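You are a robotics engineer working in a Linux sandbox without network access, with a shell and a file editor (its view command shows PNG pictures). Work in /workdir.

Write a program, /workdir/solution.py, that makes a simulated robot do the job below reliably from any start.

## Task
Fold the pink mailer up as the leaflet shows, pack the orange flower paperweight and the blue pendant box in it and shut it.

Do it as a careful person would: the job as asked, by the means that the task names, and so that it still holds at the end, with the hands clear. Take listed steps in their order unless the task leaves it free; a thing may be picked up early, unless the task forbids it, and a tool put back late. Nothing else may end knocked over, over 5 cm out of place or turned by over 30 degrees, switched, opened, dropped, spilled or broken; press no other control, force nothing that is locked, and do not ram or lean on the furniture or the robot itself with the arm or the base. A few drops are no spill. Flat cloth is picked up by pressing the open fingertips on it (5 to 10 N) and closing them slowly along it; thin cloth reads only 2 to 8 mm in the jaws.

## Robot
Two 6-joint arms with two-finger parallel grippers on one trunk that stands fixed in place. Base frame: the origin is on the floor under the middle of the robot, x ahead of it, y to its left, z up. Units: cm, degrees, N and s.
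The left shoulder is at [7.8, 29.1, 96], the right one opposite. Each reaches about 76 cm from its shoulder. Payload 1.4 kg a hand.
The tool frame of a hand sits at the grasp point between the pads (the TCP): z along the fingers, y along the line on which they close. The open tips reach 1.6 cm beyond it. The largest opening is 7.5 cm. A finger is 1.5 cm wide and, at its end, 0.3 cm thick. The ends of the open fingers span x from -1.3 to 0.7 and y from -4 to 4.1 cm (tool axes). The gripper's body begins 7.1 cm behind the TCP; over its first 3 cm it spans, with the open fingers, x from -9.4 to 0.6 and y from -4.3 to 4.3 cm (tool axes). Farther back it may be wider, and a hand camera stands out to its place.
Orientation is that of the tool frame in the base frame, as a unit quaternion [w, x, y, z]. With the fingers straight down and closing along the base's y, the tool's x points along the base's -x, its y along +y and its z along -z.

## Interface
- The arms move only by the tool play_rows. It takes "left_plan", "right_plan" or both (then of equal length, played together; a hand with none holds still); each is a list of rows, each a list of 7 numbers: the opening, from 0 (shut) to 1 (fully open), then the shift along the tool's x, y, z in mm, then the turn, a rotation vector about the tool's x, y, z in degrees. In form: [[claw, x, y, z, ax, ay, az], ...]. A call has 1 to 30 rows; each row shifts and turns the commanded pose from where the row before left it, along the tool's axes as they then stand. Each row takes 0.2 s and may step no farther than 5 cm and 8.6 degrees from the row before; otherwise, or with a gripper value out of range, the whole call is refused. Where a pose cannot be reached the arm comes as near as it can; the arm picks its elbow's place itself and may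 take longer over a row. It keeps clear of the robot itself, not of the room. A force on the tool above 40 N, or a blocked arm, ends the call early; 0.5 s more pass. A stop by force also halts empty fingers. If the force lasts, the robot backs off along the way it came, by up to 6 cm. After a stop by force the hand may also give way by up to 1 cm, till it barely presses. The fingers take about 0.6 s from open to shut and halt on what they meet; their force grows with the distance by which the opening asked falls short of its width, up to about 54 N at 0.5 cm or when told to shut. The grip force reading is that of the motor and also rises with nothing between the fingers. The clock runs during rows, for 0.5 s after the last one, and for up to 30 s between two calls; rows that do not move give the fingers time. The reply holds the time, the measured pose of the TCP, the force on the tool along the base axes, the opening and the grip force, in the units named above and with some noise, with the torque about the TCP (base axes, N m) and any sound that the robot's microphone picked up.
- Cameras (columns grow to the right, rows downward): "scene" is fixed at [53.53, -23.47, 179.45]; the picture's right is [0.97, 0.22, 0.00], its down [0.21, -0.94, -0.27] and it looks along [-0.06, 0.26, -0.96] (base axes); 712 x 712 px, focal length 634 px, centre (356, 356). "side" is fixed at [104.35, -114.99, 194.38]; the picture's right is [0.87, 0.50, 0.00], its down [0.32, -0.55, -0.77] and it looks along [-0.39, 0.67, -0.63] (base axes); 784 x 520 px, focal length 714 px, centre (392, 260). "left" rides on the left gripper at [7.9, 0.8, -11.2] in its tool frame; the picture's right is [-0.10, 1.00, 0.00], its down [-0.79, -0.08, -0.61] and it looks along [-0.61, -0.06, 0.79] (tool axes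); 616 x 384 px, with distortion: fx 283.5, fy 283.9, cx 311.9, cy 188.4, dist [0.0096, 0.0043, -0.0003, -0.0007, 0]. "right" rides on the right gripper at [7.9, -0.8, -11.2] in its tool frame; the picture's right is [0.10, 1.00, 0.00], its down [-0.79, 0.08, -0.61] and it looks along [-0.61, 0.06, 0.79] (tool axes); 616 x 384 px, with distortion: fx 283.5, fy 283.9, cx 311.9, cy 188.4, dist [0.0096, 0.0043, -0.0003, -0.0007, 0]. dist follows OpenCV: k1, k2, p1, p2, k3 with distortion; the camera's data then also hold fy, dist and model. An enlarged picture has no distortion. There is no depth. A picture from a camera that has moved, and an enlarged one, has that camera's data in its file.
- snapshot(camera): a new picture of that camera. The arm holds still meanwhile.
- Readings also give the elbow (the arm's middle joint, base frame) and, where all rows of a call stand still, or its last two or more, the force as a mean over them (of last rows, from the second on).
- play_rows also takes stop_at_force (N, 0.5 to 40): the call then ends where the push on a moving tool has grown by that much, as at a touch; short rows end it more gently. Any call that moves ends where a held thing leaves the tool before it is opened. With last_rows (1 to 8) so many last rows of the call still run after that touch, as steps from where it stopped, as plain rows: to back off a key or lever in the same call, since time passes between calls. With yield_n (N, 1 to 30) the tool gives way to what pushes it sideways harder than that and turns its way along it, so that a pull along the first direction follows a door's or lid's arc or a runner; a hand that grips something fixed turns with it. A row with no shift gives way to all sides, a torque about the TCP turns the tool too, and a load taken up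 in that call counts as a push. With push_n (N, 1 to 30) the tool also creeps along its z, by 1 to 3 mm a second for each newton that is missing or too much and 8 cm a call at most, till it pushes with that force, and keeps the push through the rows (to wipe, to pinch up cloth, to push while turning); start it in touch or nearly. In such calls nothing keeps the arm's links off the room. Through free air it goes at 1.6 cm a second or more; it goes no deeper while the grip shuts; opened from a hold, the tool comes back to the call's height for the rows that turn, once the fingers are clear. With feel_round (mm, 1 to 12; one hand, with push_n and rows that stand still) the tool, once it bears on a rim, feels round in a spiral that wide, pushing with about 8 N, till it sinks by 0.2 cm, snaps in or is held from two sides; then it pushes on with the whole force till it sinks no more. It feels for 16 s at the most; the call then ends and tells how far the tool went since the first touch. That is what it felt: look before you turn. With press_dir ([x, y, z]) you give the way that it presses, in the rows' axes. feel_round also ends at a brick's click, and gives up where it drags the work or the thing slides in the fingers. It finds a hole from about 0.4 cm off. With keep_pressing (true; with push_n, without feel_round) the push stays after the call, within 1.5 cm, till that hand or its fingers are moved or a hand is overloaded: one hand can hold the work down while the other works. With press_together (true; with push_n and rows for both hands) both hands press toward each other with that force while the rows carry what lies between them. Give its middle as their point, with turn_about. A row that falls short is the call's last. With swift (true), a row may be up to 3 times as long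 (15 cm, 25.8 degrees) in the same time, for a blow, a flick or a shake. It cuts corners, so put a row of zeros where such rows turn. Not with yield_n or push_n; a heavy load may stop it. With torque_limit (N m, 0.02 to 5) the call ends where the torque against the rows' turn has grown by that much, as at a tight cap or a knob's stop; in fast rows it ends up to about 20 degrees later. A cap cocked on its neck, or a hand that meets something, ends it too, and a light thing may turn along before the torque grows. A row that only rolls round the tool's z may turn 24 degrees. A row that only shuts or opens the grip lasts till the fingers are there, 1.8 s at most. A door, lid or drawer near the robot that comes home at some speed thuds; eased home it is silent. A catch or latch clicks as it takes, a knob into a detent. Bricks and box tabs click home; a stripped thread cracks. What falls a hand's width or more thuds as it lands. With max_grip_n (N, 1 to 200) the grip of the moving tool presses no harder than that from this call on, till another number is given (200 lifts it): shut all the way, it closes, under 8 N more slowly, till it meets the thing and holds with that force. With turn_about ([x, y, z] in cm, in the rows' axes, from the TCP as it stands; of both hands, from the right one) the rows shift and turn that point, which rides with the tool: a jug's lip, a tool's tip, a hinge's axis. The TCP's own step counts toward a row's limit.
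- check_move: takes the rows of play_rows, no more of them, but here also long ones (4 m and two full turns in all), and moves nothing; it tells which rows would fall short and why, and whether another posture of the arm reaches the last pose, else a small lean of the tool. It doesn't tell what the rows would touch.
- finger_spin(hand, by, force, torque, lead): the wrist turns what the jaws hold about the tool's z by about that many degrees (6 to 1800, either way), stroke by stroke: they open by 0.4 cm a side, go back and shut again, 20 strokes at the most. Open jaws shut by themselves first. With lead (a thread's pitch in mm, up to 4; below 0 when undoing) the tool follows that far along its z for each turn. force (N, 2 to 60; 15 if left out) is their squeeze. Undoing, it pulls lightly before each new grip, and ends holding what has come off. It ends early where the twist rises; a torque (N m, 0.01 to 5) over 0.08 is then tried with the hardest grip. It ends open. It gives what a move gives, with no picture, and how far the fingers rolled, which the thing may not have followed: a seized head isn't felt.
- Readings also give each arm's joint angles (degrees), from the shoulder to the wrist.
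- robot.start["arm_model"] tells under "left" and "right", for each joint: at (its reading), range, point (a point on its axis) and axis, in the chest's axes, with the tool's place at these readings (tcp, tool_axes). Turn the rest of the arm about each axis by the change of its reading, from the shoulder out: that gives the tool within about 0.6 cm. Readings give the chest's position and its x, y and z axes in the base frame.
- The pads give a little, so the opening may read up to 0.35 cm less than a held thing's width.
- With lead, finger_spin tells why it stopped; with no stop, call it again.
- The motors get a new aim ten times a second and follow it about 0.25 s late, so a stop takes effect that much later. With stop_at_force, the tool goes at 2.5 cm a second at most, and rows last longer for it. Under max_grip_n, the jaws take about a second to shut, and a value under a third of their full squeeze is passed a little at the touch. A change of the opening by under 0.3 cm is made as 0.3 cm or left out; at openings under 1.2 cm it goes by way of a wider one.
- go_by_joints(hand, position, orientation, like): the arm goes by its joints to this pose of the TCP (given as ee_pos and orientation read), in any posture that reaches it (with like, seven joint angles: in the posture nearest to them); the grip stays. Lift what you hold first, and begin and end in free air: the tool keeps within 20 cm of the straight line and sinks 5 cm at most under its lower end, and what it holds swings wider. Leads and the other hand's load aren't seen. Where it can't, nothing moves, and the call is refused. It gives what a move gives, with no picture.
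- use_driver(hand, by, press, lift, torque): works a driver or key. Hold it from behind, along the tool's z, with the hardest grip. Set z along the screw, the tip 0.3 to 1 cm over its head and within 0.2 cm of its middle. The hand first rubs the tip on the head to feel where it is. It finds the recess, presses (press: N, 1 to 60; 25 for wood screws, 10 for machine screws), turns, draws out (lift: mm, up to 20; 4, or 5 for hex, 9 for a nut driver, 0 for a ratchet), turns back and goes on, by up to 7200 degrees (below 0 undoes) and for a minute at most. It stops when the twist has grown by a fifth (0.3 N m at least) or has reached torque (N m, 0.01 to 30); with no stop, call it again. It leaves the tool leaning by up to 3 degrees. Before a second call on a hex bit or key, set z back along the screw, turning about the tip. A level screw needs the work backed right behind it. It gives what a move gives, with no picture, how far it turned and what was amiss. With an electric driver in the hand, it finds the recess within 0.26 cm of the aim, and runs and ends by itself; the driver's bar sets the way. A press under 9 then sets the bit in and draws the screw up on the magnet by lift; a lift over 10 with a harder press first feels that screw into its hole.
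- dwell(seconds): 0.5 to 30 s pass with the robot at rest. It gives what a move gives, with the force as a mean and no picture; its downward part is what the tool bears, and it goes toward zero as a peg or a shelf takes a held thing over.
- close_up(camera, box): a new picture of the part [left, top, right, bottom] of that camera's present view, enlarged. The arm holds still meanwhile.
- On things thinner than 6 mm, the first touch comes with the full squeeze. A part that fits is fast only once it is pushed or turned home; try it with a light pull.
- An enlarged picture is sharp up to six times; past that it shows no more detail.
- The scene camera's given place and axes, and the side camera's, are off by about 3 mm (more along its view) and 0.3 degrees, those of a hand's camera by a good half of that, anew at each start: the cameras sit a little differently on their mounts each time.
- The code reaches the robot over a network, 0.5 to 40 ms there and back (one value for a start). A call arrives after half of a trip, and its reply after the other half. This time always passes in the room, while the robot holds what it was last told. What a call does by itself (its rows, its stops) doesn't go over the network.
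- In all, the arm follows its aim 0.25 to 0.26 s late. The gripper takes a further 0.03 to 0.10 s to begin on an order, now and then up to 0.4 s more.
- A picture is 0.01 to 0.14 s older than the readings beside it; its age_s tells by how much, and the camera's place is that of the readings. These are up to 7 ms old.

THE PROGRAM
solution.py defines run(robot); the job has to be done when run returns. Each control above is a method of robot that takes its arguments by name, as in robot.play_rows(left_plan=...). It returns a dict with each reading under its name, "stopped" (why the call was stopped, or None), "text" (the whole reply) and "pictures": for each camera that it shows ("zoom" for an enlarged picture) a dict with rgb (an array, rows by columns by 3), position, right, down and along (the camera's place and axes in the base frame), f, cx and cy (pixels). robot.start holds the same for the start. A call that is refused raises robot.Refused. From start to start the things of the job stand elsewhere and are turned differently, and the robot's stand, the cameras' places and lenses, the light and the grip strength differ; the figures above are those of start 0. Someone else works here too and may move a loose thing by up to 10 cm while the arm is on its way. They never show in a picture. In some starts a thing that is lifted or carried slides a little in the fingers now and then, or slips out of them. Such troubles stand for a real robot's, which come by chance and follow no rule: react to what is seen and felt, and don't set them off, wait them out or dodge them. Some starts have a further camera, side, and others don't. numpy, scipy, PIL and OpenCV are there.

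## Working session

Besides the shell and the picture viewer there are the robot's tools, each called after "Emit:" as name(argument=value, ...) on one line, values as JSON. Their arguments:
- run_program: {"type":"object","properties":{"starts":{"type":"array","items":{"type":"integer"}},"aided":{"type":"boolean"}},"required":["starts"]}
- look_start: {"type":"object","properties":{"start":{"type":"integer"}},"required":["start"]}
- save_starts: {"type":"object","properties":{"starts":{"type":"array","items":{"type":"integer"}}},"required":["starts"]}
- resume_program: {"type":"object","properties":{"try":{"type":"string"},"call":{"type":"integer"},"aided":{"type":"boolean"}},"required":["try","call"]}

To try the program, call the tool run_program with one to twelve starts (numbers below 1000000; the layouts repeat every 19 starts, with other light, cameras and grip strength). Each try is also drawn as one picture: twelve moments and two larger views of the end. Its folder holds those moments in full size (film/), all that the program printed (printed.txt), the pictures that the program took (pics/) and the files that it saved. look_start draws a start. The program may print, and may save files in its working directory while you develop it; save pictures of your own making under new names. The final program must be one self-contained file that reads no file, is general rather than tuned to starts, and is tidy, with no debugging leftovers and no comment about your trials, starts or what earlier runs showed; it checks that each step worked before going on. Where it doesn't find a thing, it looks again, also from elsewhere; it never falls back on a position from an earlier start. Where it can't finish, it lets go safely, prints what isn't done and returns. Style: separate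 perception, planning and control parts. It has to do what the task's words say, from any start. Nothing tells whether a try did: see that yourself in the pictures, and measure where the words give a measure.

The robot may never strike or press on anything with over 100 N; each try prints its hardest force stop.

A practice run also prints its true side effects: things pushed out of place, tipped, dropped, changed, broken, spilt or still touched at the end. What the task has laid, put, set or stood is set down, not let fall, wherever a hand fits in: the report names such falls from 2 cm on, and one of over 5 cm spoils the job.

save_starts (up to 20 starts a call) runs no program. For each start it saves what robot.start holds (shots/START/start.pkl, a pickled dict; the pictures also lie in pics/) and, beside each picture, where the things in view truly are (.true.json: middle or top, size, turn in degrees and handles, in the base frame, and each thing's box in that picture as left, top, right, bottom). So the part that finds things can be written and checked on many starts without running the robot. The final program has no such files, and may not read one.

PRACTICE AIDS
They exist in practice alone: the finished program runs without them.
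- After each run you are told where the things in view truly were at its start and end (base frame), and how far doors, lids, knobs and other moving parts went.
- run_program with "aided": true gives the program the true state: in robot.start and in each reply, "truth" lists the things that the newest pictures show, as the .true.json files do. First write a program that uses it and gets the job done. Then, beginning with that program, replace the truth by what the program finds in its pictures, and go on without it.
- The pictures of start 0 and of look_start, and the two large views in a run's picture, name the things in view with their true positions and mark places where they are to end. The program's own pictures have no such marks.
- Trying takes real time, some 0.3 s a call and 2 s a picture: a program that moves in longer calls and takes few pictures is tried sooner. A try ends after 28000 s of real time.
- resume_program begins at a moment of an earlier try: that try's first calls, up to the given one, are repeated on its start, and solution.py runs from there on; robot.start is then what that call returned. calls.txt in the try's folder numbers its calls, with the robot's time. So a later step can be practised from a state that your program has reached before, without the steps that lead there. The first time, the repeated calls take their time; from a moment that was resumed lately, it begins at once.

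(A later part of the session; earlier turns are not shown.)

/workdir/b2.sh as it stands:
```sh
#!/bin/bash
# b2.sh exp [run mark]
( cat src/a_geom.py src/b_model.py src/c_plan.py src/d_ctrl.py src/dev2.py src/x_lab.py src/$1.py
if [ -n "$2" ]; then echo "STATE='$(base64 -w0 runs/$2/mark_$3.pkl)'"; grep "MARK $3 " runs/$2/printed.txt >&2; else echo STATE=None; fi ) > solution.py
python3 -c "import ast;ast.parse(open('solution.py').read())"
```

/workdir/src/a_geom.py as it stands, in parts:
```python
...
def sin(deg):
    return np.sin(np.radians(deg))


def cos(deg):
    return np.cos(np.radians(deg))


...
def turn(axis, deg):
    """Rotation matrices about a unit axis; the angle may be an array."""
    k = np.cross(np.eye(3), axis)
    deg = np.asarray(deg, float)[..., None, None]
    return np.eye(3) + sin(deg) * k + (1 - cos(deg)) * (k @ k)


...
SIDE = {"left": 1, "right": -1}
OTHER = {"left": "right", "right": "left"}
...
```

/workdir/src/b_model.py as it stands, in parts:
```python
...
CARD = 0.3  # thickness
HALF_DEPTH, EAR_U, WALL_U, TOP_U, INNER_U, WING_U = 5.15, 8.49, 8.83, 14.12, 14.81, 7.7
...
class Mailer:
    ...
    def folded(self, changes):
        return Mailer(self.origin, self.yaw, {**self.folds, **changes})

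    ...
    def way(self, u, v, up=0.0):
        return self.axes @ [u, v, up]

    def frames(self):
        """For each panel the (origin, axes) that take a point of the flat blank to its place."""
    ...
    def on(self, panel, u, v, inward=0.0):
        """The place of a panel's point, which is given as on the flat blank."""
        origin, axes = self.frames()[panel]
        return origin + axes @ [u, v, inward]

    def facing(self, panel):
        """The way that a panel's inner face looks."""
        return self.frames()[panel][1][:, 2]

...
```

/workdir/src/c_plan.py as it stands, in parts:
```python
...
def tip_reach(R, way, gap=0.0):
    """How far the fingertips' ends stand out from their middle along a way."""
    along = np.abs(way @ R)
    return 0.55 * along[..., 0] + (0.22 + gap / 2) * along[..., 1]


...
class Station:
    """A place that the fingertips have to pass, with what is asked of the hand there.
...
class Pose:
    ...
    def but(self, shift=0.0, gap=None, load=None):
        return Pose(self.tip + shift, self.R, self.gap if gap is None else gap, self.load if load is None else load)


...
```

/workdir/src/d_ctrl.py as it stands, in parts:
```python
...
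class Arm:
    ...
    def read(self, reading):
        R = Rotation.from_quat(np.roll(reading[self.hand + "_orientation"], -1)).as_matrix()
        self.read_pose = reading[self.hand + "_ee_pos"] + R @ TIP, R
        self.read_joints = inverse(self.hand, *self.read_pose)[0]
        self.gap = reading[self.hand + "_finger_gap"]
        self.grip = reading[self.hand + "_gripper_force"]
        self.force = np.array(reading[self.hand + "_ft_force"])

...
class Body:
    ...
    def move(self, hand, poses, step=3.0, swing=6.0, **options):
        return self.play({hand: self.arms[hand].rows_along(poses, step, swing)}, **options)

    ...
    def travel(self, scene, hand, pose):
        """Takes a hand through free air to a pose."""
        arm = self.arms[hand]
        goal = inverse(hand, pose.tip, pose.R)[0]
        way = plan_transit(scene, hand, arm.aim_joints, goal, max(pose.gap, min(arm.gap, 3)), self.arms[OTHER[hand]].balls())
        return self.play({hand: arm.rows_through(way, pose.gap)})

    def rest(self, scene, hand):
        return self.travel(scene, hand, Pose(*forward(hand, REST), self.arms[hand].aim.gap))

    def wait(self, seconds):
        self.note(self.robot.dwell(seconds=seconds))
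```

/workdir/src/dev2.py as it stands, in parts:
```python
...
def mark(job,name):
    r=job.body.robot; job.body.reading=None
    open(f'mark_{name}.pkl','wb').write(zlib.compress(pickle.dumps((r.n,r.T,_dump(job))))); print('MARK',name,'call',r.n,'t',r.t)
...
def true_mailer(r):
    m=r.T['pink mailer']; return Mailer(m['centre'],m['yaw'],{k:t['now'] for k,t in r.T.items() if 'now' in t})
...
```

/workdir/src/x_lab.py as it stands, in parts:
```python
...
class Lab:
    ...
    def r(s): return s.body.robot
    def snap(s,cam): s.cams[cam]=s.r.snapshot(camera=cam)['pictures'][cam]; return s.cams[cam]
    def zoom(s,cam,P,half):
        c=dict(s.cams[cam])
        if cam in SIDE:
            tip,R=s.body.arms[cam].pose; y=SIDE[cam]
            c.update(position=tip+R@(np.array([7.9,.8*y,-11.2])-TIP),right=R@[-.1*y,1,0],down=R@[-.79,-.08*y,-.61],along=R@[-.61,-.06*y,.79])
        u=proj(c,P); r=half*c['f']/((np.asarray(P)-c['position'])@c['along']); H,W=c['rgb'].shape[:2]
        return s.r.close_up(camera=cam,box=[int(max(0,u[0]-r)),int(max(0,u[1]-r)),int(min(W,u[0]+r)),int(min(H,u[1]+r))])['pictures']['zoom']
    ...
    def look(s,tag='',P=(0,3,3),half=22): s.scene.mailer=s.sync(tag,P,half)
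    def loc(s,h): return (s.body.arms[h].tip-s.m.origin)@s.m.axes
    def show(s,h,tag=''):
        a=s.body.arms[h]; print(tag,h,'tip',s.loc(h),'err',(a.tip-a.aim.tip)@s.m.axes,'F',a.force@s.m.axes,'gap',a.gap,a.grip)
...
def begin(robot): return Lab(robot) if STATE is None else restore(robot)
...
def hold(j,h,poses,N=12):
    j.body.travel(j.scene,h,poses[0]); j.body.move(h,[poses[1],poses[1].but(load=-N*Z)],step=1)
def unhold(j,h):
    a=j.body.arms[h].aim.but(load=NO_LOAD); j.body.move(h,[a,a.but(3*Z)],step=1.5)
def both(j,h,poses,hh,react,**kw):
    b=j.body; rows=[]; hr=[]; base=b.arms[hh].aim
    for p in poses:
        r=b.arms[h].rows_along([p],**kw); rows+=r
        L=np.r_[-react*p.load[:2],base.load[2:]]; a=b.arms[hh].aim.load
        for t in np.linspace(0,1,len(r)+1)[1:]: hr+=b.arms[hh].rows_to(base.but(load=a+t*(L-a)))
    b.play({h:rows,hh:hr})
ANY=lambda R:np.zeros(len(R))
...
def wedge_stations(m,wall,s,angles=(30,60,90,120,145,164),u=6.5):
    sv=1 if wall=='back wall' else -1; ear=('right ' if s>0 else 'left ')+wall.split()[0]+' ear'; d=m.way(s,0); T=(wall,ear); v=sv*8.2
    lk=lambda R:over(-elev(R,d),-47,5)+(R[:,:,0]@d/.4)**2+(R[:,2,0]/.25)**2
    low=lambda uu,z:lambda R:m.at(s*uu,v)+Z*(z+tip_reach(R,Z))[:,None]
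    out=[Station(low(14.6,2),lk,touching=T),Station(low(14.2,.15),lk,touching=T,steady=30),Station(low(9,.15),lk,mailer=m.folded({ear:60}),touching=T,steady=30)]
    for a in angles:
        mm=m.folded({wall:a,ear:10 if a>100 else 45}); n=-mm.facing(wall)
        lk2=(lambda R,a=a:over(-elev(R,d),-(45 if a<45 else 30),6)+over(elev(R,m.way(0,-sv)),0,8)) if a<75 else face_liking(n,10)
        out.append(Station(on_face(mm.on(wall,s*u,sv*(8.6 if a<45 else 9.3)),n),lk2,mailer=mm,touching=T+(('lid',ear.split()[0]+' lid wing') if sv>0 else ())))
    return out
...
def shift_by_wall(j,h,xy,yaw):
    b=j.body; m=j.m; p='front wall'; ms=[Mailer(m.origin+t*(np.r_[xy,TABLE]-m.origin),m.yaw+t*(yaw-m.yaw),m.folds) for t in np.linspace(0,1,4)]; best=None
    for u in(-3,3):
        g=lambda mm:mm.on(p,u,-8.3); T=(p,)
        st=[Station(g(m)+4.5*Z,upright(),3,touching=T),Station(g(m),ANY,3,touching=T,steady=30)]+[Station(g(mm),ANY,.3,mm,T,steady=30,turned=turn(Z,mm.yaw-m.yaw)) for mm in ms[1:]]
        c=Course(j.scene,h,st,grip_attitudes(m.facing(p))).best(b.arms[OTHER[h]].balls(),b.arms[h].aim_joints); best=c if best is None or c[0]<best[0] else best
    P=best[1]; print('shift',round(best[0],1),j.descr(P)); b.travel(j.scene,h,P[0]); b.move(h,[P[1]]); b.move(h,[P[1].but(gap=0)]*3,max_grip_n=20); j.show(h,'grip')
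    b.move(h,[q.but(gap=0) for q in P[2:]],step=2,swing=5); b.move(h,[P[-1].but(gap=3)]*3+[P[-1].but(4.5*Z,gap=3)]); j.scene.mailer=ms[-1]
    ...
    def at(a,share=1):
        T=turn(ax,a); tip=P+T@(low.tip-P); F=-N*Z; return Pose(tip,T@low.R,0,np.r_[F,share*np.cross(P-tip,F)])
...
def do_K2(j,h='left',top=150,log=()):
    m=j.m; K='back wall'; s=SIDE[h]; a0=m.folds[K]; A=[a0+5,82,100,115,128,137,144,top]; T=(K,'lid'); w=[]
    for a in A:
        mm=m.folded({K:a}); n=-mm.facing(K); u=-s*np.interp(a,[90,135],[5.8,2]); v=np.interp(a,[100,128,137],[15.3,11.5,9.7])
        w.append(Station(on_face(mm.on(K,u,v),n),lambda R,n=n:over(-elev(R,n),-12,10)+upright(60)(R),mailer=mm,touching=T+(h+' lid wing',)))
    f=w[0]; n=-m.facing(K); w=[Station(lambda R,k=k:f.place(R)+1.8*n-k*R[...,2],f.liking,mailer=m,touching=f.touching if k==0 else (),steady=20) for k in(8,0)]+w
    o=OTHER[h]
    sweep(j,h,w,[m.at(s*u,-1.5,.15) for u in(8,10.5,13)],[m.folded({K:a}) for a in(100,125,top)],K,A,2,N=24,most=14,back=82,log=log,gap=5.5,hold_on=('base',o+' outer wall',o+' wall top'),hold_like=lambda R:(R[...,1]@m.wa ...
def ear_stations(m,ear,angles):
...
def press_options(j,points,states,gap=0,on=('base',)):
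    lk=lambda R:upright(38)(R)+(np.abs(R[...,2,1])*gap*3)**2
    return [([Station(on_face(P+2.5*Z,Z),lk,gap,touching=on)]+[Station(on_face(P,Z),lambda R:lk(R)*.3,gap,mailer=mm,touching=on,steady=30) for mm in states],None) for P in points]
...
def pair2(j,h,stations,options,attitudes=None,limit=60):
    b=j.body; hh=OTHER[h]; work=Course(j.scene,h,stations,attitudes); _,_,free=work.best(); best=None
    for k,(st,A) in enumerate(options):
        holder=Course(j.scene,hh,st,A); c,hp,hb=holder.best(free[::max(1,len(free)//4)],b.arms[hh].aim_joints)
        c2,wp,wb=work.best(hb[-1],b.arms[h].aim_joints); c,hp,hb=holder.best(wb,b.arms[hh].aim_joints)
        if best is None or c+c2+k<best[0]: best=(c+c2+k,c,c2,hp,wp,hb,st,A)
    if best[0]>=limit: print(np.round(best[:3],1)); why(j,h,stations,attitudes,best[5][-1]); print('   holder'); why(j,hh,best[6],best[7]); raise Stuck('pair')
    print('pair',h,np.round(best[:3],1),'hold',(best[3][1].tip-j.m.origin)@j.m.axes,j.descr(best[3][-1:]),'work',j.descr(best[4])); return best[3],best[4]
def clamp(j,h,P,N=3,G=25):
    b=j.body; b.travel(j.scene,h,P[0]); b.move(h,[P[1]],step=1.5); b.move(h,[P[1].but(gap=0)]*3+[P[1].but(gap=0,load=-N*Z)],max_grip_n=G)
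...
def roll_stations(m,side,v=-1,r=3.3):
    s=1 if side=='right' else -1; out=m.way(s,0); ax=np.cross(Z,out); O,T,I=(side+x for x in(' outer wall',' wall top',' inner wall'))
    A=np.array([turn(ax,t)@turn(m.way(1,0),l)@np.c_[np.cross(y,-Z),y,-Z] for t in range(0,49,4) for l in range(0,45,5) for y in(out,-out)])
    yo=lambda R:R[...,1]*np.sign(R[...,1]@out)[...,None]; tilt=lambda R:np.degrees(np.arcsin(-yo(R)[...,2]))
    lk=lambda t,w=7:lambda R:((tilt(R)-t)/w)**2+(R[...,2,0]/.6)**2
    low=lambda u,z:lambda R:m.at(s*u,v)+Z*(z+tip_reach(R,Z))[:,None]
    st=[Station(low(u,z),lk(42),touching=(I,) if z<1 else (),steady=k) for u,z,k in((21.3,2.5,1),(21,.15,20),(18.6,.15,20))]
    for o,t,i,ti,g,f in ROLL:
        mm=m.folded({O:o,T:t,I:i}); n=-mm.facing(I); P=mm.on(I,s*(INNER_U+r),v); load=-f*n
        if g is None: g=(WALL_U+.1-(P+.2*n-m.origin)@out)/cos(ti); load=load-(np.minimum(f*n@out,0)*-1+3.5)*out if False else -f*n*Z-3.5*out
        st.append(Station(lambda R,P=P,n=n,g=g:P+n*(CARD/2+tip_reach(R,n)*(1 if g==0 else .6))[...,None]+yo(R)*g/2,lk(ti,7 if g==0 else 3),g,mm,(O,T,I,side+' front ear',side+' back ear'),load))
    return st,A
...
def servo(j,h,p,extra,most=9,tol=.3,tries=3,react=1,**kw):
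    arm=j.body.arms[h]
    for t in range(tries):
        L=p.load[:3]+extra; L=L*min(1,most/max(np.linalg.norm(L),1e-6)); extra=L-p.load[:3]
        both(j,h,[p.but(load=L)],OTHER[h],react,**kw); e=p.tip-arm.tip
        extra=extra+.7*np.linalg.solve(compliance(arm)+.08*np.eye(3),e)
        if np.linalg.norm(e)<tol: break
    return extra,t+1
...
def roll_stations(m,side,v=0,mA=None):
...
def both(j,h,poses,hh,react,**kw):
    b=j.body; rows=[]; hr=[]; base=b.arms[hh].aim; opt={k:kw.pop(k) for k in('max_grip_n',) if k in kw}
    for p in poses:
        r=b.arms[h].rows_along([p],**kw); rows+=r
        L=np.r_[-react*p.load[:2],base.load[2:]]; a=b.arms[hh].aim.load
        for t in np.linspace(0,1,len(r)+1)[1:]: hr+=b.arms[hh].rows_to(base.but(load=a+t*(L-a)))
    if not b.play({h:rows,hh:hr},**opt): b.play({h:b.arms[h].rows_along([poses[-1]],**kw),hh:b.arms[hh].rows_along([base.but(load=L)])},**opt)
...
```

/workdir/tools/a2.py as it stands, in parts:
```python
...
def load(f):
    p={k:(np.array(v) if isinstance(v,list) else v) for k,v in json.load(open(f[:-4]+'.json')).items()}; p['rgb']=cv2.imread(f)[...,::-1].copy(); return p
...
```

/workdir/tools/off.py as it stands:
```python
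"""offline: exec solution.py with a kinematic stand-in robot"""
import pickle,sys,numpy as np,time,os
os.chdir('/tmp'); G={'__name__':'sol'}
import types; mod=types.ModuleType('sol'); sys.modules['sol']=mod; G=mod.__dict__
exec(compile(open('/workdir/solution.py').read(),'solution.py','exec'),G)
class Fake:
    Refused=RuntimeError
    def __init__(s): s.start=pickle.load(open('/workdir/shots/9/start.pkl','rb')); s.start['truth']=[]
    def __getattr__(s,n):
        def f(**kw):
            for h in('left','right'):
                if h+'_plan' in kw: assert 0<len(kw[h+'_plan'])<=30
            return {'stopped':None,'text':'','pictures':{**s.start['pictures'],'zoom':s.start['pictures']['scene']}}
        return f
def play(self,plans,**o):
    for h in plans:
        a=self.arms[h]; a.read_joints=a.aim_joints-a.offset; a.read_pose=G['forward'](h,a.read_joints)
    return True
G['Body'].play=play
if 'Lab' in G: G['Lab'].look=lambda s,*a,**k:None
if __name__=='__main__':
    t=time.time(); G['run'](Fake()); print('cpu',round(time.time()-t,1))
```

```bash
cd /workdir
cat > src/e30.py <<'E'
ROLL=[ # outer, top, inner, tilt, gap, force, r
 (12,8,36,42,0,1.2,2.8),(32,8,36,42,0,1.3,2.4),(55,7,30,42,0,1.5,1.6),(76,7,26,42,0,1.7,.8),(88,7,24,40,0,2,.45)]
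def prop_option(j,ear,states):
    m=j.m; K='back wall'; s=1 if 'right' in ear else -1; k0=m.folds[K]; m=m.folded({ear:90}); g=lambda mm:mm.on(ear,s*11.1,7.6); T=(ear,ear.replace('back','front')); U=m.way(1,0)
    A=np.array([turn(U,l)@np.c_[np.cross(y,-Z),y,-Z] for l in range(-20,31,4) for y in(U,-U)]); up=lambda a:turn(U,a-k0)
    st=[Station(lambda R:g(m)-4.5*R[...,2],ANY,3,touching=T),Station(g(m),ANY,3,touching=T,steady=50)]
    st+=[Station(g(m.folded({K:min(a,93)})),ANY,.3,m.folded({K:min(a,90)}),T,-f*Z,50,up(a)) for a,f in(((k0+75)/2,6),(75,12),(93,15))]
    return st+[Station(g(m.folded({K:92})),ANY,.3,mm,T,-15*Z,50,up(93)) for mm in states],A
def run(robot):
    j=begin(robot); b=j.body; j.snap('scene'); shift_by_wall(j,'left',(42,17),-90); b.rest(j.scene,'left'); j.look('shift')
    h='right'; hh='left'; s=1; K='back wall'; m=j.m.folded({K:90}); O,T,I=(h+x for x in(' outer wall',' wall top',' inner wall'))
    st,A=roll_stations(m,h); hp,wp=pair2(j,h,st,[prop_option(j,hh+' back ear',[st[-1].mailer])],A,limit=150)
    clamp(j,hh,hp,2,28); b.move(hh,[p.but(gap=0) for p in hp[2:5]],step=.6,swing=3); j.scene.mailer=m; j.look('propped'); j.show(hh); d=j.m.origin-m.origin; wp=[p.but(d) for p in wp]
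    b.travel(j.scene,h,wp[0]); b.move(h,wp[1:3],step=1); arm=b.arms[h]; x=np.zeros(3)
    def note(t):
        j.zoom(h,m.at(s*8,0,5),5); mm=true_mailer(j.r); o,ax=mm.frames()[I]; L=(arm.tip-o)@ax
        print('  ',t,[j.r.T[x]['now'] for x in(O,T,I,K)],'r %.2f off %.2f'%(L[0]*s-INNER_U,L[2]),j.loc(h),'F',arm.force@m.axes,((mm.origin-m.origin)@m.axes)[:2],mm.yaw-m.yaw)
    for k,p in enumerate(wp[3:]): x,n=servo(j,h,p,x,step=1,swing=4,tries=2)
    j.last=wp[-1]; j.hp=hp; note('up'); mark(j,'UP')
    p=wp[-1]
    for F,a in((5,30),(8,35),(11,40),(14,45),(17,50),(20,55),(20,70),(20,80)):
        both(j,h,[p.but(load=F*m.way(-s*cos(a),0,-sin(a)))],hh,.7); note((F,a))
E
./b2.sh e30 048_start9 E && python3 tools/off.py 2>&1 | grep -v "^   (" | cut -c1-250
```

```text
shift 0.4 4@-90/x-180 4@-90/x-180 4@-92/x178 4@-93/x177 4@-95/x175
grip left tip [ 3.   -5.36  3.29] err [ 0. -0.  0.] F [ 1.27 -1.52 -3.3 ] gap 0.0 0.0
pair right [18.7 16.5  2.2] hold [-8.49  4.81  3.71] 52@-90/x-90 work 42@-23/x-100 42@-23/x-100 42@-23/x-100 42@-23/x-100 42@-23/x-100 42@-23/x-100 42@-23/x-100 44@-30/x-103
 left tip [-8.49  2.42  2.46] err [-0. -0.  0.] F [ 1.4 -1.4 -3.3] gap 0.0 0.0
   up [0.0, -0.3, 17.1, 48.7] r -9.85 off 9.84 [9.09 0.   6.71] F [ 0.3 -0.5 -4. ] [ 6.8 -2.9] 5.0
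MARK UP call 282 t 0
cpu 0.4MARK E call 280 t 0
```

Emit:
resume_program(try="048_start9", call=280, aided=true)

```text
start 9: the program ran to its end; ended at 607 s after 40 calls; force stops 0; side effects: pm box left back ear is still touched; pm box left front ear is still touched; pm box right inner is still touched; picture: runs/052_start9/film.png
truly, at the start (base frame, cm): pink mailer middle [41.8, 21.4, 74.1], turned -86.0 degrees; orange flower paperweight middle [52.8, -17.4, 76.2], turned -56.0 degrees; pink mailer inside top [42.2, 21.4, 74.3], turned -86.0 degrees; blue pendant box middle [61.5, -11.5, 76.1], turned -51.0 degrees; pink mailer front wall middle [34.1, 20.8, 74.1], turned to 0.0 degrees (shut 90.0, open 0.0); pink mailer left front ear middle [33.4, 31.5, 74.1], turned to -0.0 degrees (shut 90.0, open 0.0); pink mailer right front ear middle [35.0, 10.1, 74.1], turned to -0.0 degrees (shut 90.0, open 0.0); pink mailer left outer wall middle [41.0, 32.8, 74.1], turned to -0.0 degrees (shut 90.0, open 0.0); pink mailer right outer wall middle [42.7, 9.9, 74.1], turned to -0.0 degrees (shut 90.0, open 0.0); pink mailer left wall top middle [40.8, 35.8, 74.1], turned to -0.0 degrees (shut 90.0, open 0.0); pink mailer back wall middle [49.6, 21.9, 74.1], turned to -0.0 degrees (shut 90.0, open 0.0); pink mailer left inner wall middle [40.6, 38.7, 74.1], turned to -0.0 degrees (shut 90.0, open 0.0); pink mailer right wall top middle [42.9, 6.9, 74.1], turned to -0.0 degrees (shut 90.0, open 0.0); pink mailer left back ear middle [48.7, 32.6, 74.1], turned to 0.0 degrees (shut 90.0, open 0.0); pink mailer right back ear middle [50.3, 11.2, 74.1], turned to 0.0 degrees (shut 90.0, open 0.0); pink mailer right inner wall middle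 [43.1, 4.0, 74.1], turned to -0.0 degrees (shut 90.0, open 0.0)
truly, at the end (base frame, cm): pink mailer middle [42.0, 17.2, 74.1], turned -87.0 degrees; orange flower paperweight middle [52.8, -17.4, 76.2], turned -56.0 degrees; pink mailer inside top [42.4, 17.3, 74.3], turned -87.0 degrees; blue pendant box middle [61.5, -11.5, 76.1], turned -51.0 degrees; pink mailer left back ear middle [44.5, 25.8, 76.6], turned to 90.3 degrees (shut 90.0, open 0.0); pink mailer right wall top middle [42.4, 8.5, 79.8], turned to -1.0 degrees (shut 90.0, open 0.0); pink mailer right inner wall middle [42.4, 9.4, 82.5], turned to 22.6 degrees (shut 90.0, open 0.0); pink mailer left front ear middle [38.6, 25.7, 76.7], turned to 86.1 degrees (shut 90.0, open 0.0); pink mailer left outer wall middle [41.5, 28.7, 74.2], turned to 0.1 degrees (shut 90.0, open 0.0); pink mailer right front ear middle [39.4, 8.7, 76.7], turned to 92.3 degrees (shut 90.0, open 0.0); pink mailer right outer wall middle [42.4, 8.5, 76.8], turned to 90.5 degrees (shut 90.0, open 0.0); pink mailer left wall top middle [41.3, 31.7, 74.2], turned to -0.1 degrees (shut 90.0, open 0.0); pink mailer right back ear middle [45.3, 9.0, 76.6], turned to 91.9 degrees (shut 90.0, open 0.0); pink mailer right lid wing middle [47.5, 7.9, 84.5], turned to 0.3 degrees (shut 90.0, open 0.0); pink mailer left lid wing middle [45.8, 26.8, 84.5], turned to 27.4 degrees (shut 90.0, open 0.0); pink mailer left inner wall middle [41.2, 34.4, 75.1], turned to 22.4 degrees (shut 90.0, open 0.0)
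truly, parts that move: pink mailer front wall turns from 90 (shut) to 0 (open) degrees: 0 at the start, 0 to 87.8 on the way, 87.8 at the end; pink mailer left front ear turns from 90 (shut) to 0 (open) degrees: -0 at the start, -0 to 86.4 on the way, 86.1 at the end; pink mailer right front ear turns from 90 (shut) to 0 (open) degrees: -0 at the start, -0 to 92.6 on the way, 92.3 at the end; pink mailer left outer wall turns from 90 (shut) to 0 (open) degrees: -0 at the start, -0 to 0.1 on the way, 0.1 at the end; pink mailer right outer wall turns from 90 (shut) to 0 (open) degrees: -0 at the start, -0 to 90.6 on the way, 90.5 at the end; pink mailer left wall top turns from 90 (shut) to 0 (open) degrees: -0 at the start, -0.1 to -0 on the way, -0.1 at the end; pink mailer back wall turns from 90 (shut) to 0 (open) degrees: -0 at the start, -0 to 90.9 on the way, 90.7 at the end; pink mailer left inner wall turns from 90 (shut) to 0 (open) degrees: -0 at the start, -0 to 22.4 on the way, 22.4 at the end
shift 0.4 4@-90/x-180 4@-90/x-180 4@-92/x178 4@-93/x177 4@-95/x175
grip left tip [ 3.05 -5.56  3.13] err [ 0.05 -0.2  -0.16] F [-1.82 -1.25  2.6 ] gap 0.27 23.9
shift | moved [-0.  -0.2] 1.0 tilt 0 FW=87 BW=49 RFE=91 RBE=88 RIW=17 LFE=86 LBE=92 LIW=22 LLW=27
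pair right [18.5 16.3  2.2] hold [-8.49  4.81  3.71] 52@-90/x-90 work 42@-23/x-100 42@-23/x-100 42@-23/x-100 42@-23/x-100 42@-23/x-100 42@-23/x-100 42@-23/x-100 44@-30/x-103
propped | moved [-0.2  0.2] 1.0 tilt 0 FW=88 BW=91 RFE=91 RBE=88 RIW=17 LFE=85 LBE=90 LIW=22 LLW=27
 left tip [-8.42  1.85  1.8 ] err [-0.16 -0.51 -0.66] F [-1.05  4.24 18.4 ] gap 0.25 31.0
   up [85.5, 2.1, 22.6, 90.7] r 0.06 off -0.05 [ 9.22 -0.62  6.19] F [-1.13  4.02 -2.5 ] [-0.3   0.21] 2.0
MARK UP call 304 t 0
   (5, 30) [90.5, 2.2, 22.6, 90.7] r 0.07 off 0.05 [ 8.59 -1.1   6.17] F [1.64 2.17 1.6 ] [-0.3   0.21] 2.0
   (8, 35) [90.5, 2.2, 22.6, 90.7] r 0.07 off 0.22 [ 8.55 -1.17  6.1 ] F [4.03 1.53 4.2 ] [-0.2  0.2] 2.0
   (11, 40) [90.5, 2.3, 22.6, 90.7] r 0.03 off 0.25 [ 8.53 -1.25  6.04] F [4.64 2.02 6.2 ] [-0.2  0.2] 2.0
   (14, 45) [90.6, 4.5, 22.6, 90.7] r -0.05 off 0.34 [ 8.46 -1.31  5.93] F [ 7.1  -0.32 10.2 ] [-0.2  0.2] 2.0
   (17, 50) [90.6, 4.8, 22.6, 90.7] r -0.12 off 0.37 [ 8.46 -1.37  5.85] F [ 6.24  2.29 12.3 ] [-0.2  0.2] 2.0
   (20, 55) [90.6, 6.7, 22.6, 90.7] r -0.20 off 0.41 [ 8.46 -1.45  5.75] F [ 6.54  2.29 15.  ] [-0.2  0.2] 2.0
   (20, 70) [90.6, 3.7, 22.6, 90.7] r -0.64 off 0.28 [ 8.8  -1.44  5.43] F [ 2.32  1.06 17.9 ] [-0.2  0.2] 2.0
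   (20, 80) [90.5, -1.0, 22.6, 90.7] r -1.01 off 0.08 [ 9.13 -1.56  5.16] F [-0.11 -0.7  19.5 ] [-0.2  0.2] 2.0
```

```bash
cd /workdir; cat > src/e31.py <<'E'
def run(robot):
    j=begin(robot); b=j.body; m=j.m; h='right'; hh='left'; s=1; K='back wall'; O,T,I=(h+x for x in(' outer wall',' wall top',' inner wall')); arm=b.arms[h]
    def note(t):
        j.zoom(h,m.at(s*8,0,5),5); mm=true_mailer(j.r); o,ax=mm.frames()[I]; L=(arm.tip-o)@ax
        print('  ',t,[j.r.T[x]['now'] for x in(O,T,I)],'r %.2f off %.2f'%(L[0]*s-INNER_U,L[2]),j.loc(h),'F',arm.force@m.axes,((mm.origin-m.origin)@m.axes)[:2],mm.yaw-m.yaw)
    p=j.last.but(m.way(0,0,.55)); x=np.zeros(3)
    x,n=servo(j,h,p.but(m.way(1.6,0,.1)),x,tries=3,tol=.15); note('back'); 
    x,n=servo(j,h,p,x,tries=3,tol=.15); note('in'); base=arm.aim.load[:3]
    for F,a in((3,30),(5,35),(7,40),(9,45),(11,50),(13,55),(15,65),(17,75)):
        both(j,h,[p.but(load=base+F*m.way(-s*cos(a),0,-sin(a)))],hh,.7); note((F,a))
E
./b2.sh e31 052_start9 UP && python3 tools/off.py 2>&1 | tail -2 | cut -c1-250
```

```text
   (17, 75) [85.5, 2.1, 22.6] r 1.11 off -0.31 [ 9.09 -0.16  7.26] F [-1.06  4.04 -2.5 ] [-0.1  0. ] 1.0
cpu 0.0MARK UP call 304 t 0
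```

Emit:
resume_program(try="052_start9", call=304, aided=true)

```text
start 9: the program ran to its end; ended at 611 s after 24 calls; force stops 0; side effects: pm box left back ear is still touched; pm box left front ear is still touched; pm box right inner is still touched; picture: runs/053_start9/film.png
truly, at the start (base frame, cm): pink mailer middle [41.8, 21.4, 74.1], turned -86.0 degrees; orange flower paperweight middle [52.8, -17.4, 76.2], turned -56.0 degrees; pink mailer inside top [42.2, 21.4, 74.3], turned -86.0 degrees; blue pendant box middle [61.5, -11.5, 76.1], turned -51.0 degrees; pink mailer front wall middle [34.1, 20.8, 74.1], turned to 0.0 degrees (shut 90.0, open 0.0); pink mailer left front ear middle [33.4, 31.5, 74.1], turned to -0.0 degrees (shut 90.0, open 0.0); pink mailer right front ear middle [35.0, 10.1, 74.1], turned to -0.0 degrees (shut 90.0, open 0.0); pink mailer left outer wall middle [41.0, 32.8, 74.1], turned to -0.0 degrees (shut 90.0, open 0.0); pink mailer right outer wall middle [42.7, 9.9, 74.1], turned to -0.0 degrees (shut 90.0, open 0.0); pink mailer left wall top middle [40.8, 35.8, 74.1], turned to -0.0 degrees (shut 90.0, open 0.0); pink mailer back wall middle [49.6, 21.9, 74.1], turned to -0.0 degrees (shut 90.0, open 0.0); pink mailer left inner wall middle [40.6, 38.7, 74.1], turned to -0.0 degrees (shut 90.0, open 0.0); pink mailer right wall top middle [42.9, 6.9, 74.1], turned to -0.0 degrees (shut 90.0, open 0.0); pink mailer left back ear middle [48.7, 32.6, 74.1], turned to 0.0 degrees (shut 90.0, open 0.0); pink mailer right back ear middle [50.3, 11.2, 74.1], turned to 0.0 degrees (shut 90.0, open 0.0); pink mailer right inner wall middle [43.1, 4.0, 74.1], turned to -0.0 degrees (shut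 90.0, open 0.0)
truly, at the end (base frame, cm): pink mailer middle [41.9, 17.2, 74.1], turned -88.0 degrees; orange flower paperweight middle [52.8, -17.4, 76.2], turned -56.0 degrees; pink mailer inside top [42.3, 17.3, 74.3], turned -88.0 degrees; blue pendant box middle [61.5, -11.5, 76.1], turned -51.0 degrees; pink mailer left back ear middle [44.5, 25.8, 76.6], turned to 90.5 degrees (shut 90.0, open 0.0); pink mailer left front ear middle [38.6, 25.8, 76.7], turned to 86.2 degrees (shut 90.0, open 0.0); pink mailer left outer wall middle [41.5, 28.7, 74.2], turned to 0.1 degrees (shut 90.0, open 0.0); pink mailer right front ear middle [39.2, 8.7, 76.7], turned to 91.4 degrees (shut 90.0, open 0.0); pink mailer right wall top middle [42.4, 3.9, 77.6], turned to 5.2 degrees (shut 90.0, open 0.0); pink mailer right outer wall middle [42.3, 6.3, 75.8], turned to 37.1 degrees (shut 90.0, open 0.0); pink mailer left wall top middle [41.4, 31.7, 74.2], turned to -0.1 degrees (shut 90.0, open 0.0); pink mailer left lid wing middle [45.8, 26.8, 84.5], turned to 27.4 degrees (shut 90.0, open 0.0); pink mailer right inner wall middle [42.5, 3.0, 80.3], turned to 32.6 degrees (shut 90.0, open 0.0); pink mailer left inner wall middle [41.3, 34.4, 75.1], turned to 22.4 degrees (shut 90.0, open 0.0); pink mailer back wall middle [47.0, 17.4, 76.8], turned to 90.5 degrees (shut 90.0, open 0.0); pink mailer front wall middle [36.7, 17.0, 76.8], turned to 87.9 degrees (shut 90.0, open 0.0)
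truly, parts that move: pink mailer front wall turns from 90 (shut) to 0 (open) degrees: 0 at the start, 0 to 87.9 on the way, 87.9 at the end; pink mailer left front ear turns from 90 (shut) to 0 (open) degrees: -0 at the start, -0 to 86.2 on the way, 86.2 at the end; pink mailer right front ear turns from 90 (shut) to 0 (open) degrees: -0 at the start, -0 to 91.4 on the way, 91.4 at the end; pink mailer left outer wall turns from 90 (shut) to 0 (open) degrees: -0 at the start, -0 to 0.1 on the way, 0.1 at the end; pink mailer right outer wall turns from 90 (shut) to 0 (open) degrees: -0 at the start, -0 to 90.5 on the way, 37.1 at the end; pink mailer left wall top turns from 90 (shut) to 0 (open) degrees: -0 at the start, -0.1 to -0 on the way, -0.1 at the end; pink mailer back wall turns from 90 (shut) to 0 (open) degrees: -0 at the start, -0 to 90.9 on the way, 90.5 at the end; pink mailer left inner wall turns from 90 (shut) to 0 (open) degrees: -0 at the start, -0 to 22.4 on the way, 22.4 at the end
   back [72.6, 2.1, 22.6] r 1.22 off -0.37 [10.71 -0.25  7.12] F [-0.76  1.23 -3.  ] [-0.1  0. ] 1.0
   in [83.2, 3.4, 25.4] r 1.61 off -0.11 [8.9  0.06 7.62] F [-0.28  0.71  2.6 ] [-0.1  0. ] 1.0
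   (3, 30) [85.2, 3.4, 25.4] r 1.27 off -0.06 [ 8.74 -0.48  7.3 ] F [2.13 0.83 3.2 ] [-0.1  0. ] 1.0
   (5, 35) [88.4, 3.4, 25.4] r 1.18 off -0.02 [ 8.34 -0.76  7.19] F [1.04 1.06 3.7 ] [-0.1  0. ] 1.0
   (7, 40) [90.5, 4.3, 25.5] r 0.93 off 0.09 [ 8.2  -1.14  6.88] F [1.49 2.45 4.  ] [0. 0.] 1.0
   (9, 45) [90.5, 5.4, 26.4] r 0.80 off 0.15 [ 8.18 -1.22  6.72] F [1.38 2.15 6.6 ] [0. 0.] 1.0
   (11, 50) [90.5, 6.7, 27.3] r 0.58 off 0.16 [ 8.26 -1.4   6.51] F [1.8  2.84 7.3 ] [0. 0.] 1.0
   (13, 55) [90.5, 7.3, 27.3] r 0.27 off 0.19 [ 8.41 -1.54  6.24] F [2.99 2.4  8.2 ] [0. 0.] 1.0
   (15, 65) [90.5, 0.7, 22.5] r -0.48 off 0.08 [ 8.82 -1.74  5.66] F [ 0.56  1.58 11.  ] [-0.1  0. ] 1.0
   (17, 75) [37.0, 5.2, 32.6] r -4.04 off -0.40 [12.89 -5.75 -0.21] F [ 1.44 -1.75  6.1 ] [-0.  -0.1] 0.0
```

```bash
cd /workdir; cat > src/e32.py <<'E'
def crease_stations(m,side,v=-1.5,r=1.3):
    s=1 if side=='right' else -1; out=m.way(s,0); ax=np.cross(out,Z); O,T,I=(side+x for x in(' outer wall',' wall top',' inner wall')); TT=(O,T,I,side+' front ear',side+' back ear')
    A=np.array([turn(m.way(1,0),l)@np.c_[np.cross(y,-Z),y,-Z] for l in range(-20,45,5) for y in(out,-out)])
    yo=lambda R,n:R[...,1]*np.sign(R[...,1]@n)[...,None]; lk=lambda R:(R[...,2,0]/.9)**2; g=3.6
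    low=lambda u,z:lambda R:m.at(s*u,v)+Z*(z+tip_reach(R,Z))[:,None]-yo(R,out)*g/2
    st=[Station(low(u,z),lk,g,touching=(I,) if z<1 else (),steady=30,turned=turn(ax,-42)) for u,z in((21.3,2.5),(21,.15),(18.4,.15))]
    for o,t,i,gg,rr in ((12,6,30,g,2.6),(27,5,28,g,r),(45,4,24,0,r),(68,4,22,0,r),(90,4,22,0,r),(90,25,20,0,r),(90,45,10,0,r),(90,70,-15,0,r)):
        mm=m.folded({O:o,T:t,I:i}); n=mm.facing(I); P=mm.on(I,s*(INNER_U+rr),v)+n*max(gg/2-CARD/2,0)
        st.append(Station(P,lk,gg,mm,TT,steady=30,turned=turn(ax,o+t+i-90)))
    return st,A
def crease(j,h,log=True):
    b=j.body; m=j.m; hh=OTHER[h]; s=-SIDE[h]; O,T,I=(h+x for x in(' outer wall',' wall top',' inner wall')); arm=b.arms[h]
    def note(t):
        j.zoom(h,m.at(s*8,0,5),5); mm=true_mailer(j.r); o,ax=mm.frames()[I]; L=(arm.tip-o)@ax
        print('  ',t,[j.r.T[x]['now'] for x in(O,T,I)],'r %.2f off %.2f'%(L[0]*s-INNER_U,L[2]),j.loc(h),'F',arm.force@m.axes,((mm.origin-m.origin)@m.axes)[:2],mm.yaw-m.yaw)
    st,A=crease_stations(m,h); hp,wp=pair2(j,h,st,press_options(j,[m.at(-s*u,v,.15) for u,v in((5,-1),(6.5,-1),(3,-1))],[m]),A,limit=150)
    hold(j,hh,hp,24); b.travel(j.scene,h,wp[0]); b.move(h,wp[1:3],step=1); x=np.zeros(3)
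    for p in wp[3:5]: x,n=servo(j,h,p,x,step=1,swing=4,tries=2)
    note('under'); p=wp[4]; n=st[4].mailer.facing(I)
    both(j,h,[p.but(-n*k*1.65,gap=3.6*(1-k),load=x) for k in(.25,.5,.75,1,1,1,1)],hh,1,max_grip_n=35); note('shut')
    both(j,h,[q.but(load=x) for q in wp[5:8]],hh,1,step=1,swing=4); note('up')
    for q,F,a in((wp[8],8,10),(wp[8],13,20),(wp[9],13,30),(wp[9],17,45),(wp[9],21,55),(wp[10],25,65),(wp[10],29,75)):
        both(j,h,[q.but(load=F*m.way(-s*cos(a),0,-sin(a)))],hh,.8); note((F,a))
    b.wait(8); both(j,h,[wp[9],wp[7],wp[6]],hh,1,step=1,swing=5); p=wp[6]; b.move(h,[p.but(gap=4)]*3+[p.but(-6*p.R[:,2],gap=4)],max_grip_n=200)
    unhold(j,hh); j.scene.mailer=m.folded({O:52,T:40,I:0}); b.rest(j.scene,h); b.rest(j.scene,hh); j.look('creased')
def run(robot):
    j=begin(robot); b=j.body; j.snap('scene'); shift_by_wall(j,'left',(42,17),-90); b.rest(j.scene,'left'); j.look('shift'); mark(j,'S2')
    crease(j,'right'); mark(j,'C')
E
./b2.sh e32 048_start9 E && python3 tools/off.py 2>&1 | grep -v "^   (" | cut -c1-250
```

```text
shift 0.4 4@-90/x-180 4@-90/x-180 4@-92/x178 4@-93/x177 4@-95/x175
grip left tip [ 3.   -5.36  3.29] err [ 0. -0.  0.] F [ 1.27 -1.52 -3.3 ] gap 0.0 0.0
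MARK S2 call 281 t 0
[3277.4    9.2 3267.2]
   cost 0 like 0.0 spare 31 room 4.5 table fing 3.8 42@0/x-90 other 15.7
   cost 0 like 0.0 spare 31 room 2.5 table fing 1.5 42@0/x-90 other 16.2
   cost 0 like 0.0 spare 30 room 3.3 table fing 1.5 42@0/x-90 other 13.9
   cost 0 like 0.0 spare 29 room 3.7 right inner wall fing 3.9 42@0/x-90 other 11.1
   cost 0 like 0.0 spare 24 room 2.3 right inner wall fing 2.6 30@0/x-90 other 9.0
   cost 0 like 0.0 spare 19 room 2.3 right inner wall fing 2.6 17@0/x-90 other 8.6
   cost 0 like 0.2 spare 18 room 1.7 right inner wall fing 2.1 25@-99/x-88 other 2.6
   cost 82 like 0.4 spare 1 room 0.8 right inner wall fing 1.2 46@-118/x-70 other 1.8
   cost 177 like 0.3 spare -13 room 0.8 right inner wall fing 1.2 57@-130/x121 other 2.4
   cost 355 like 0.2 spare -33 room 1.8 front wall fing 1.2 64@-134/x125 other 2.1
   cost 369 like 0.2 spare -35 room 1.9 front wall fing 0.9 64@-134/x125 other 2.0
   holder
   cost 0 like 0.0 spare 34 room 4.0 left front ear fing 1.7 0@0/x180 
   cost 0 like 0.0 spare 33 room 2.0 left front ear fing 1.4 8@-45/x-120 
Traceback (most recent call last):
  File "/workdir/tools/off.py", line 22, in <module>
    t=time.time(); G['run'](Fake()); print('cpu',round(time.time()-t,1))
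                   ~~~~~~~~^^^^^^^^
  File "solution.py", line 1149, in run
    crease(j,'right'); mark(j,'C')
    ~~~~~~^^^^^^^^^^^
  File "solution.py", line 1137, in crease
    st,A=crease_stations(m,h); hp,wp=pair2(j,h,st,press_options(j,[m.at(-s*u,v,.15) for u,v in((5,-1),(6.5,-1),(3,-1))],[m]),A,limit=150)
                                     ~~~~~^^^^^^^^^^^^^^^^^^^^^^^^^^^^^^^^^^^^^^^^^^^^^^^^^^^^^^^^^^^^^^^^^^^^^^^^^^^^^^^^^^^^^^^^^^^^^^^
  File "solution.py", line 959, in pair2
    if best[0]>=limit: print(np.round(best[:3],1)); why(j,h,stations,attitudes,best[5][-1]); print('   holder'); why(j,hh,best[6],best[7]); raise Stuck('pair')
                                                                                                                                            ^^^^^^^^^^^^^^^^^^^
sol.Stuck: pairMARK E call 280 t 0
```

```bash
cd /workdir
cat > src/e33.py <<'E'
def prop_option(j,ear,states):
    m=j.m; K='back wall'; s=1 if 'right' in ear else -1; k0=m.folds[K]; m=m.folded({ear:90}); g=lambda mm:mm.on(ear,s*11.1,7.6); T=(ear,ear.replace('back','front')); U=m.way(1,0)
    A=np.array([turn(U,l)@np.c_[np.cross(y,-Z),y,-Z] for l in range(-20,31,4) for y in(U,-U)]); up=lambda a:turn(U,a-k0)
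    st=[Station(lambda R:g(m)-4.5*R[...,2],ANY,3,touching=T),Station(g(m),ANY,3,touching=T,steady=50)]
    st+=[Station(g(m.folded({K:min(a,93)})),ANY,.3,m.folded({K:min(a,90)}),T,-f*Z,50,up(a)) for a,f in(((k0+75)/2,6),(75,12),(93,15))]
    return st+[Station(g(m.folded({K:92})),ANY,.3,mm,T,-15*Z,50,up(93)) for mm in states],A
def iron_stations(m,side,v=0):
    s=1 if side=='right' else -1; out=m.way(s,0); ax=np.cross(out,Z); O,T,I=(side+x for x in(' outer wall',' wall top',' inner wall')); TT=(O,T,I,side+' front ear',side+' back ear')
    A=np.array([turn(Z,w)@np.c_[-out,np.cross(-Z,-out),-Z] for w in range(-30,31,6)]); lk=lambda R:(R[...,1]@out/.4)**2
    S=lambda P,lean,mm,t=TT,k=30:Station(P,lk,0,mm,t,steady=k,turned=turn(ax,-lean))
    st=[S(m.at(s*u,v,z+.45),40,m,TT if z<1 else ()) for u,z in((21.3,2.5),(21,.15),(18.4,.15))]
    for o,t,i,r,lean in((12,8,36,2.8,42),(32,8,38,2.7,46),(55,8,36,2.6,52),(78,7,33,2.6,58),(90,10,45,2.6,60),(90,12,60,2.6,60)):
        mm=m.folded({O:o,T:t,I:i}); n=-mm.facing(I); st.append(S(lambda R,P=mm.on(I,s*(INNER_U+r),v),n=n:P+n*(CARD/2+tip_reach(R,n))[...,None],lean,mm))
    st+=[S(m.at(s*5.9,v,7.0),60,m.folded({O:90,T:17,I:75})),S(m.at(s*5.6,v,6.0),55,m.folded({O:90,T:90,I:40}))]
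    return st,A
def noter(j,h):
    s=-SIDE[h]; m=j.m; O,T,I=(h+x for x in(' outer wall',' wall top',' inner wall'))
    def note(t,hand=h,cam=h):
        j.zoom(cam,m.at(s*8,0,5),6); mm=true_mailer(j.r); arm=j.body.arms[hand]
        print('  ',t,[j.r.T[x]['now'] for x in(O,T,I)],j.loc(hand),'F',arm.force@m.axes,((mm.origin-m.origin)@m.axes)[:2],mm.yaw-m.yaw)
    return note
def run(robot):
    j=begin(robot); b=j.body; j.snap('scene'); shift_by_wall(j,'left',(42,17),-90); b.rest(j.scene,'left'); j.look('shift'); mark(j,'S2')
    h='right'; hh='left'; s=1; K='back wall'; m=j.m.folded({K:90})
    st,A=iron_stations(m,h); hp,wp=pair2(j,h,st,[prop_option(j,hh+' back ear',[st[-1].mailer])],A,limit=150)
    clamp(j,hh,hp,2,28); b.move(hh,[p.but(gap=0) for p in hp[2:5]],step=.6,swing=3); j.scene.mailer=m; j.look('propped'); d=j.m.origin-m.origin; wp=[p.but(d) for p in wp]
    b.travel(j.scene,h,wp[0]); b.move(h,wp[1:3],step=1); arm=b.arms[h]; x=np.zeros(3); note=noter(j,h)
    for k,p in enumerate(wp[3:-1]): x,n=servo(j,h,p,x,step=1,swing=4,tries=2,most=5)
    j.wp=wp; j.hp=hp; note('over'); mark(j,'UP'); p=wp[-2]
    for F,a in((6,3),(12,6),(18,9),(24,10),(28,8)):
        both(j,h,[p.but(load=m.way(-s*a,0,-F))],hh,.7); note((F,a))
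    both(j,h,[wp[-1].but(load=m.way(-s*3,0,-26))],hh,.7); note('flat'); j.zoom('side',m.at(8,0,5),8) if 'side' in j.cams else 0; mark(j,'PR')
E
./b2.sh e33 048_start9 E && python3 tools/off.py 2>&1 | grep -v "^   (" | cut -c1-250
```

```text
shift 0.4 4@-90/x-180 4@-90/x-180 4@-92/x178 4@-93/x177 4@-95/x175
grip left tip [ 3.   -5.36  3.29] err [ 0. -0.  0.] F [ 1.27 -1.52 -3.3 ] gap 0.0 0.0
MARK S2 call 281 t 0
[284.4  16.5 268. ]
   cost 1 like 0.2 spare 19 room 1.1 table fing 2.9 40@0/x-164 other 23.6
   cost 75 like 0.9 spare 32 room -1.0 table palm 0.6 40@0/x-143 other 24.0
   cost 47 like 0.4 spare 20 room -0.0 table palm 0.6 40@0/x-157 other 20.7
   cost 0 like 0.3 spare 18 room 2.4 table palm 3.0 42@0/x-156 other 19.8
   cost 0 like 0.5 spare 20 room 4.0 table palm 4.6 46@0/x-147 other 17.7
   cost 1 like 0.6 spare 20 room 4.5 right lid wing fing 4.6 52@0/x-137 other 14.7
   cost 2 like 0.4 spare 12 room 2.2 right lid wing palm 2.8 58@0/x-133 other 11.5
   cost 8 like 0.4 spare 8 room 0.5 right lid wing palm 1.1 60@0/x-131 other 9.6
   cost 10 like 0.4 spare 8 room 0.2 right lid wing palm 0.8 60@0/x-131 other 9.3
   cost 54 like 0.4 spare 7 room -0.1 right lid wing palm 0.5 60@0/x-131 other 9.0
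   cost 61 like 0.5 spare 10 room -0.4 right lid wing palm 0.2 55@0/x-135 other 8.9
   holder
   cost 0 like 0.0 spare 23 room 4.2 left lid wing fing 4.2 4@-90/x-90 
   cost 0 like 0.0 spare 34 room 2.3 left lid wing fing 2.8 20@-90/x-90 
   cost 0 like 0.0 spare 43 room 2.4 left front ear cam 3.0 37@-90/x-90 
   cost 0 like 0.0 spare 32 room 2.3 left front ear fing 2.6 46@-90/x-90 
   cost 3 like 0.0 spare 25 room 0.7 left front ear fing 1.2 52@-90/x-90 
   cost 2 like 0.0 spare 25 room 0.7 left front ear fing 1.2 52@-90/x-90 
Traceback (most recent call last):
  File "/workdir/tools/off.py", line 22, in <module>
    t=time.time(); G['run'](Fake()); print('cpu',round(time.time()-t,1))
                   ~~~~~~~~^^^^^^^^
  File "solution.py", line 1146, in run
    st,A=iron_stations(m,h); hp,wp=pair2(j,h,st,[prop_option(j,hh+' back ear',[st[-1].mailer])],A,limit=150)
                                   ~~~~~^^^^^^^^^^^^^^^^^^^^^^^^^^^^^^^^^^^^^^^^^^^^^^^^^^^^^^^^^^^^^^^^^^^^
  File "solution.py", line 959, in pair2
    if best[0]>=limit: print(np.round(best[:3],1)); why(j,h,stations,attitudes,best[5][-1]); print('   holder'); why(j,hh,best[6],best[7]); raise Stuck('pair')
                                                                                                                                            ^^^^^^^^^^^^^^^^^^^
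sol.Stuck: pairMARK E call 280 t 0
```

```bash
cd /workdir; python3 - <<'E'
s=open('src/e33.py').read()
s=s.replace("""    A=np.array([turn(Z,w)@np.c_[-out,np.cross(-Z,-out),-Z] for w in range(-30,31,6)]); lk=lambda R:(R[...,1]@out/.4)**2
    S=lambda P,lean,mm,t=TT,k=30:Station(P,lk,0,mm,t,steady=k,turned=turn(ax,-lean))
    st=[S(m.at(s*u,v,z+.45),40,m""","""    A=lambda lean:np.array([turn(Z,w)@turn(ax,-lean)@np.c_[-out,np.cross(-Z,-out),-Z] for w in range(-36,37,6)]); lk=lambda R:(R[...,1]@out/.4)**2
    S=lambda P,lean,mm,t=TT,k=3:Station(P,lk,0,mm,t,steady=k,attitudes=A(lean))
    st=[S(m.at(s*u,v,z+.4),33,m""").replace("((21.3,2.5),(21,.15),(18.4,.15))","((21.3,2.5),(21,.15),(18.6,.15))").replace("(12,8,36,2.8,42)","(12,8,36,2.8,40)").replace("    return st,A\ndef noter","    return st,None\ndef noter").replace("side,v=0)","side,v=-1)")
open('src/e33.py','w').write(s)
E
./b2.sh e33 048_start9 E && python3 tools/off.py 2>&1 | grep -v "^   (" | cut -c1-250 | head -24
```

```text
shift 0.4 4@-90/x-180 4@-90/x-180 4@-92/x178 4@-93/x177 4@-95/x175
grip left tip [ 3.   -5.36  3.29] err [ 0. -0.  0.] F [ 1.27 -1.52 -3.3 ] gap 0.0 0.0
MARK S2 call 281 t 0
[383.9  16.5 367.5]
   cost 0 like 0.3 spare 21 room 2.0 table fing 3.7 33@12/x-168 other 21.5
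   cost 5 like 0.1 spare 13 room 0.3 table fing 1.3 33@6/x-174 other 20.9
   cost 3 like 0.3 spare 16 room 0.6 table fing 1.3 33@12/x-168 other 18.5
   cost 1 like 0.3 spare 15 room 2.3 table fing 3.4 40@12/x-168 other 19.0
   cost 1 like 0.6 spare 21 room 3.9 right inner wall fing 4.4 46@18/x-162 other 17.5
   cost 1 like 0.6 spare 17 room 4.1 right lid wing palm 4.7 52@18/x-162 other 14.7
   cost 4 like 1.0 spare 20 room 0.7 right lid wing palm 1.3 58@24/x-156 other 11.4
   cost 82 like 1.0 spare 17 room -1.3 right lid wing palm -0.7 60@24/x-156 other 9.4
   cost 85 like 1.6 spare 11 room -1.3 right lid wing palm -0.7 60@30/x-150 other 9.0
   cost 85 like 1.6 spare 11 room -1.3 right lid wing palm -0.7 60@30/x-150 other 8.6
   cost 91 like 1.6 spare 11 room -1.5 right lid wing palm -0.9 55@30/x-150 other 8.5
   holder
   cost 0 like 0.0 spare 23 room 4.2 left lid wing fing 4.2 4@-90/x-90 
   cost 0 like 0.0 spare 34 room 2.3 left lid wing fing 2.8 20@-90/x-90 
   cost 0 like 0.0 spare 43 room 2.4 left front ear cam 3.0 37@-90/x-90 
   cost 0 like 0.0 spare 32 room 2.3 left front ear fing 2.6 46@-90/x-90 
   cost 3 like 0.0 spare 25 room 0.7 left front ear fing 1.2 52@-90/x-90 
   cost 2 like 0.0 spare 25 room 0.7 left front ear fing 1.2 52@-90/x-90 
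Traceback (most recent call last):
  File "/workdir/tools/off.py", line 22, in <module>MARK E call 280 t 0
```

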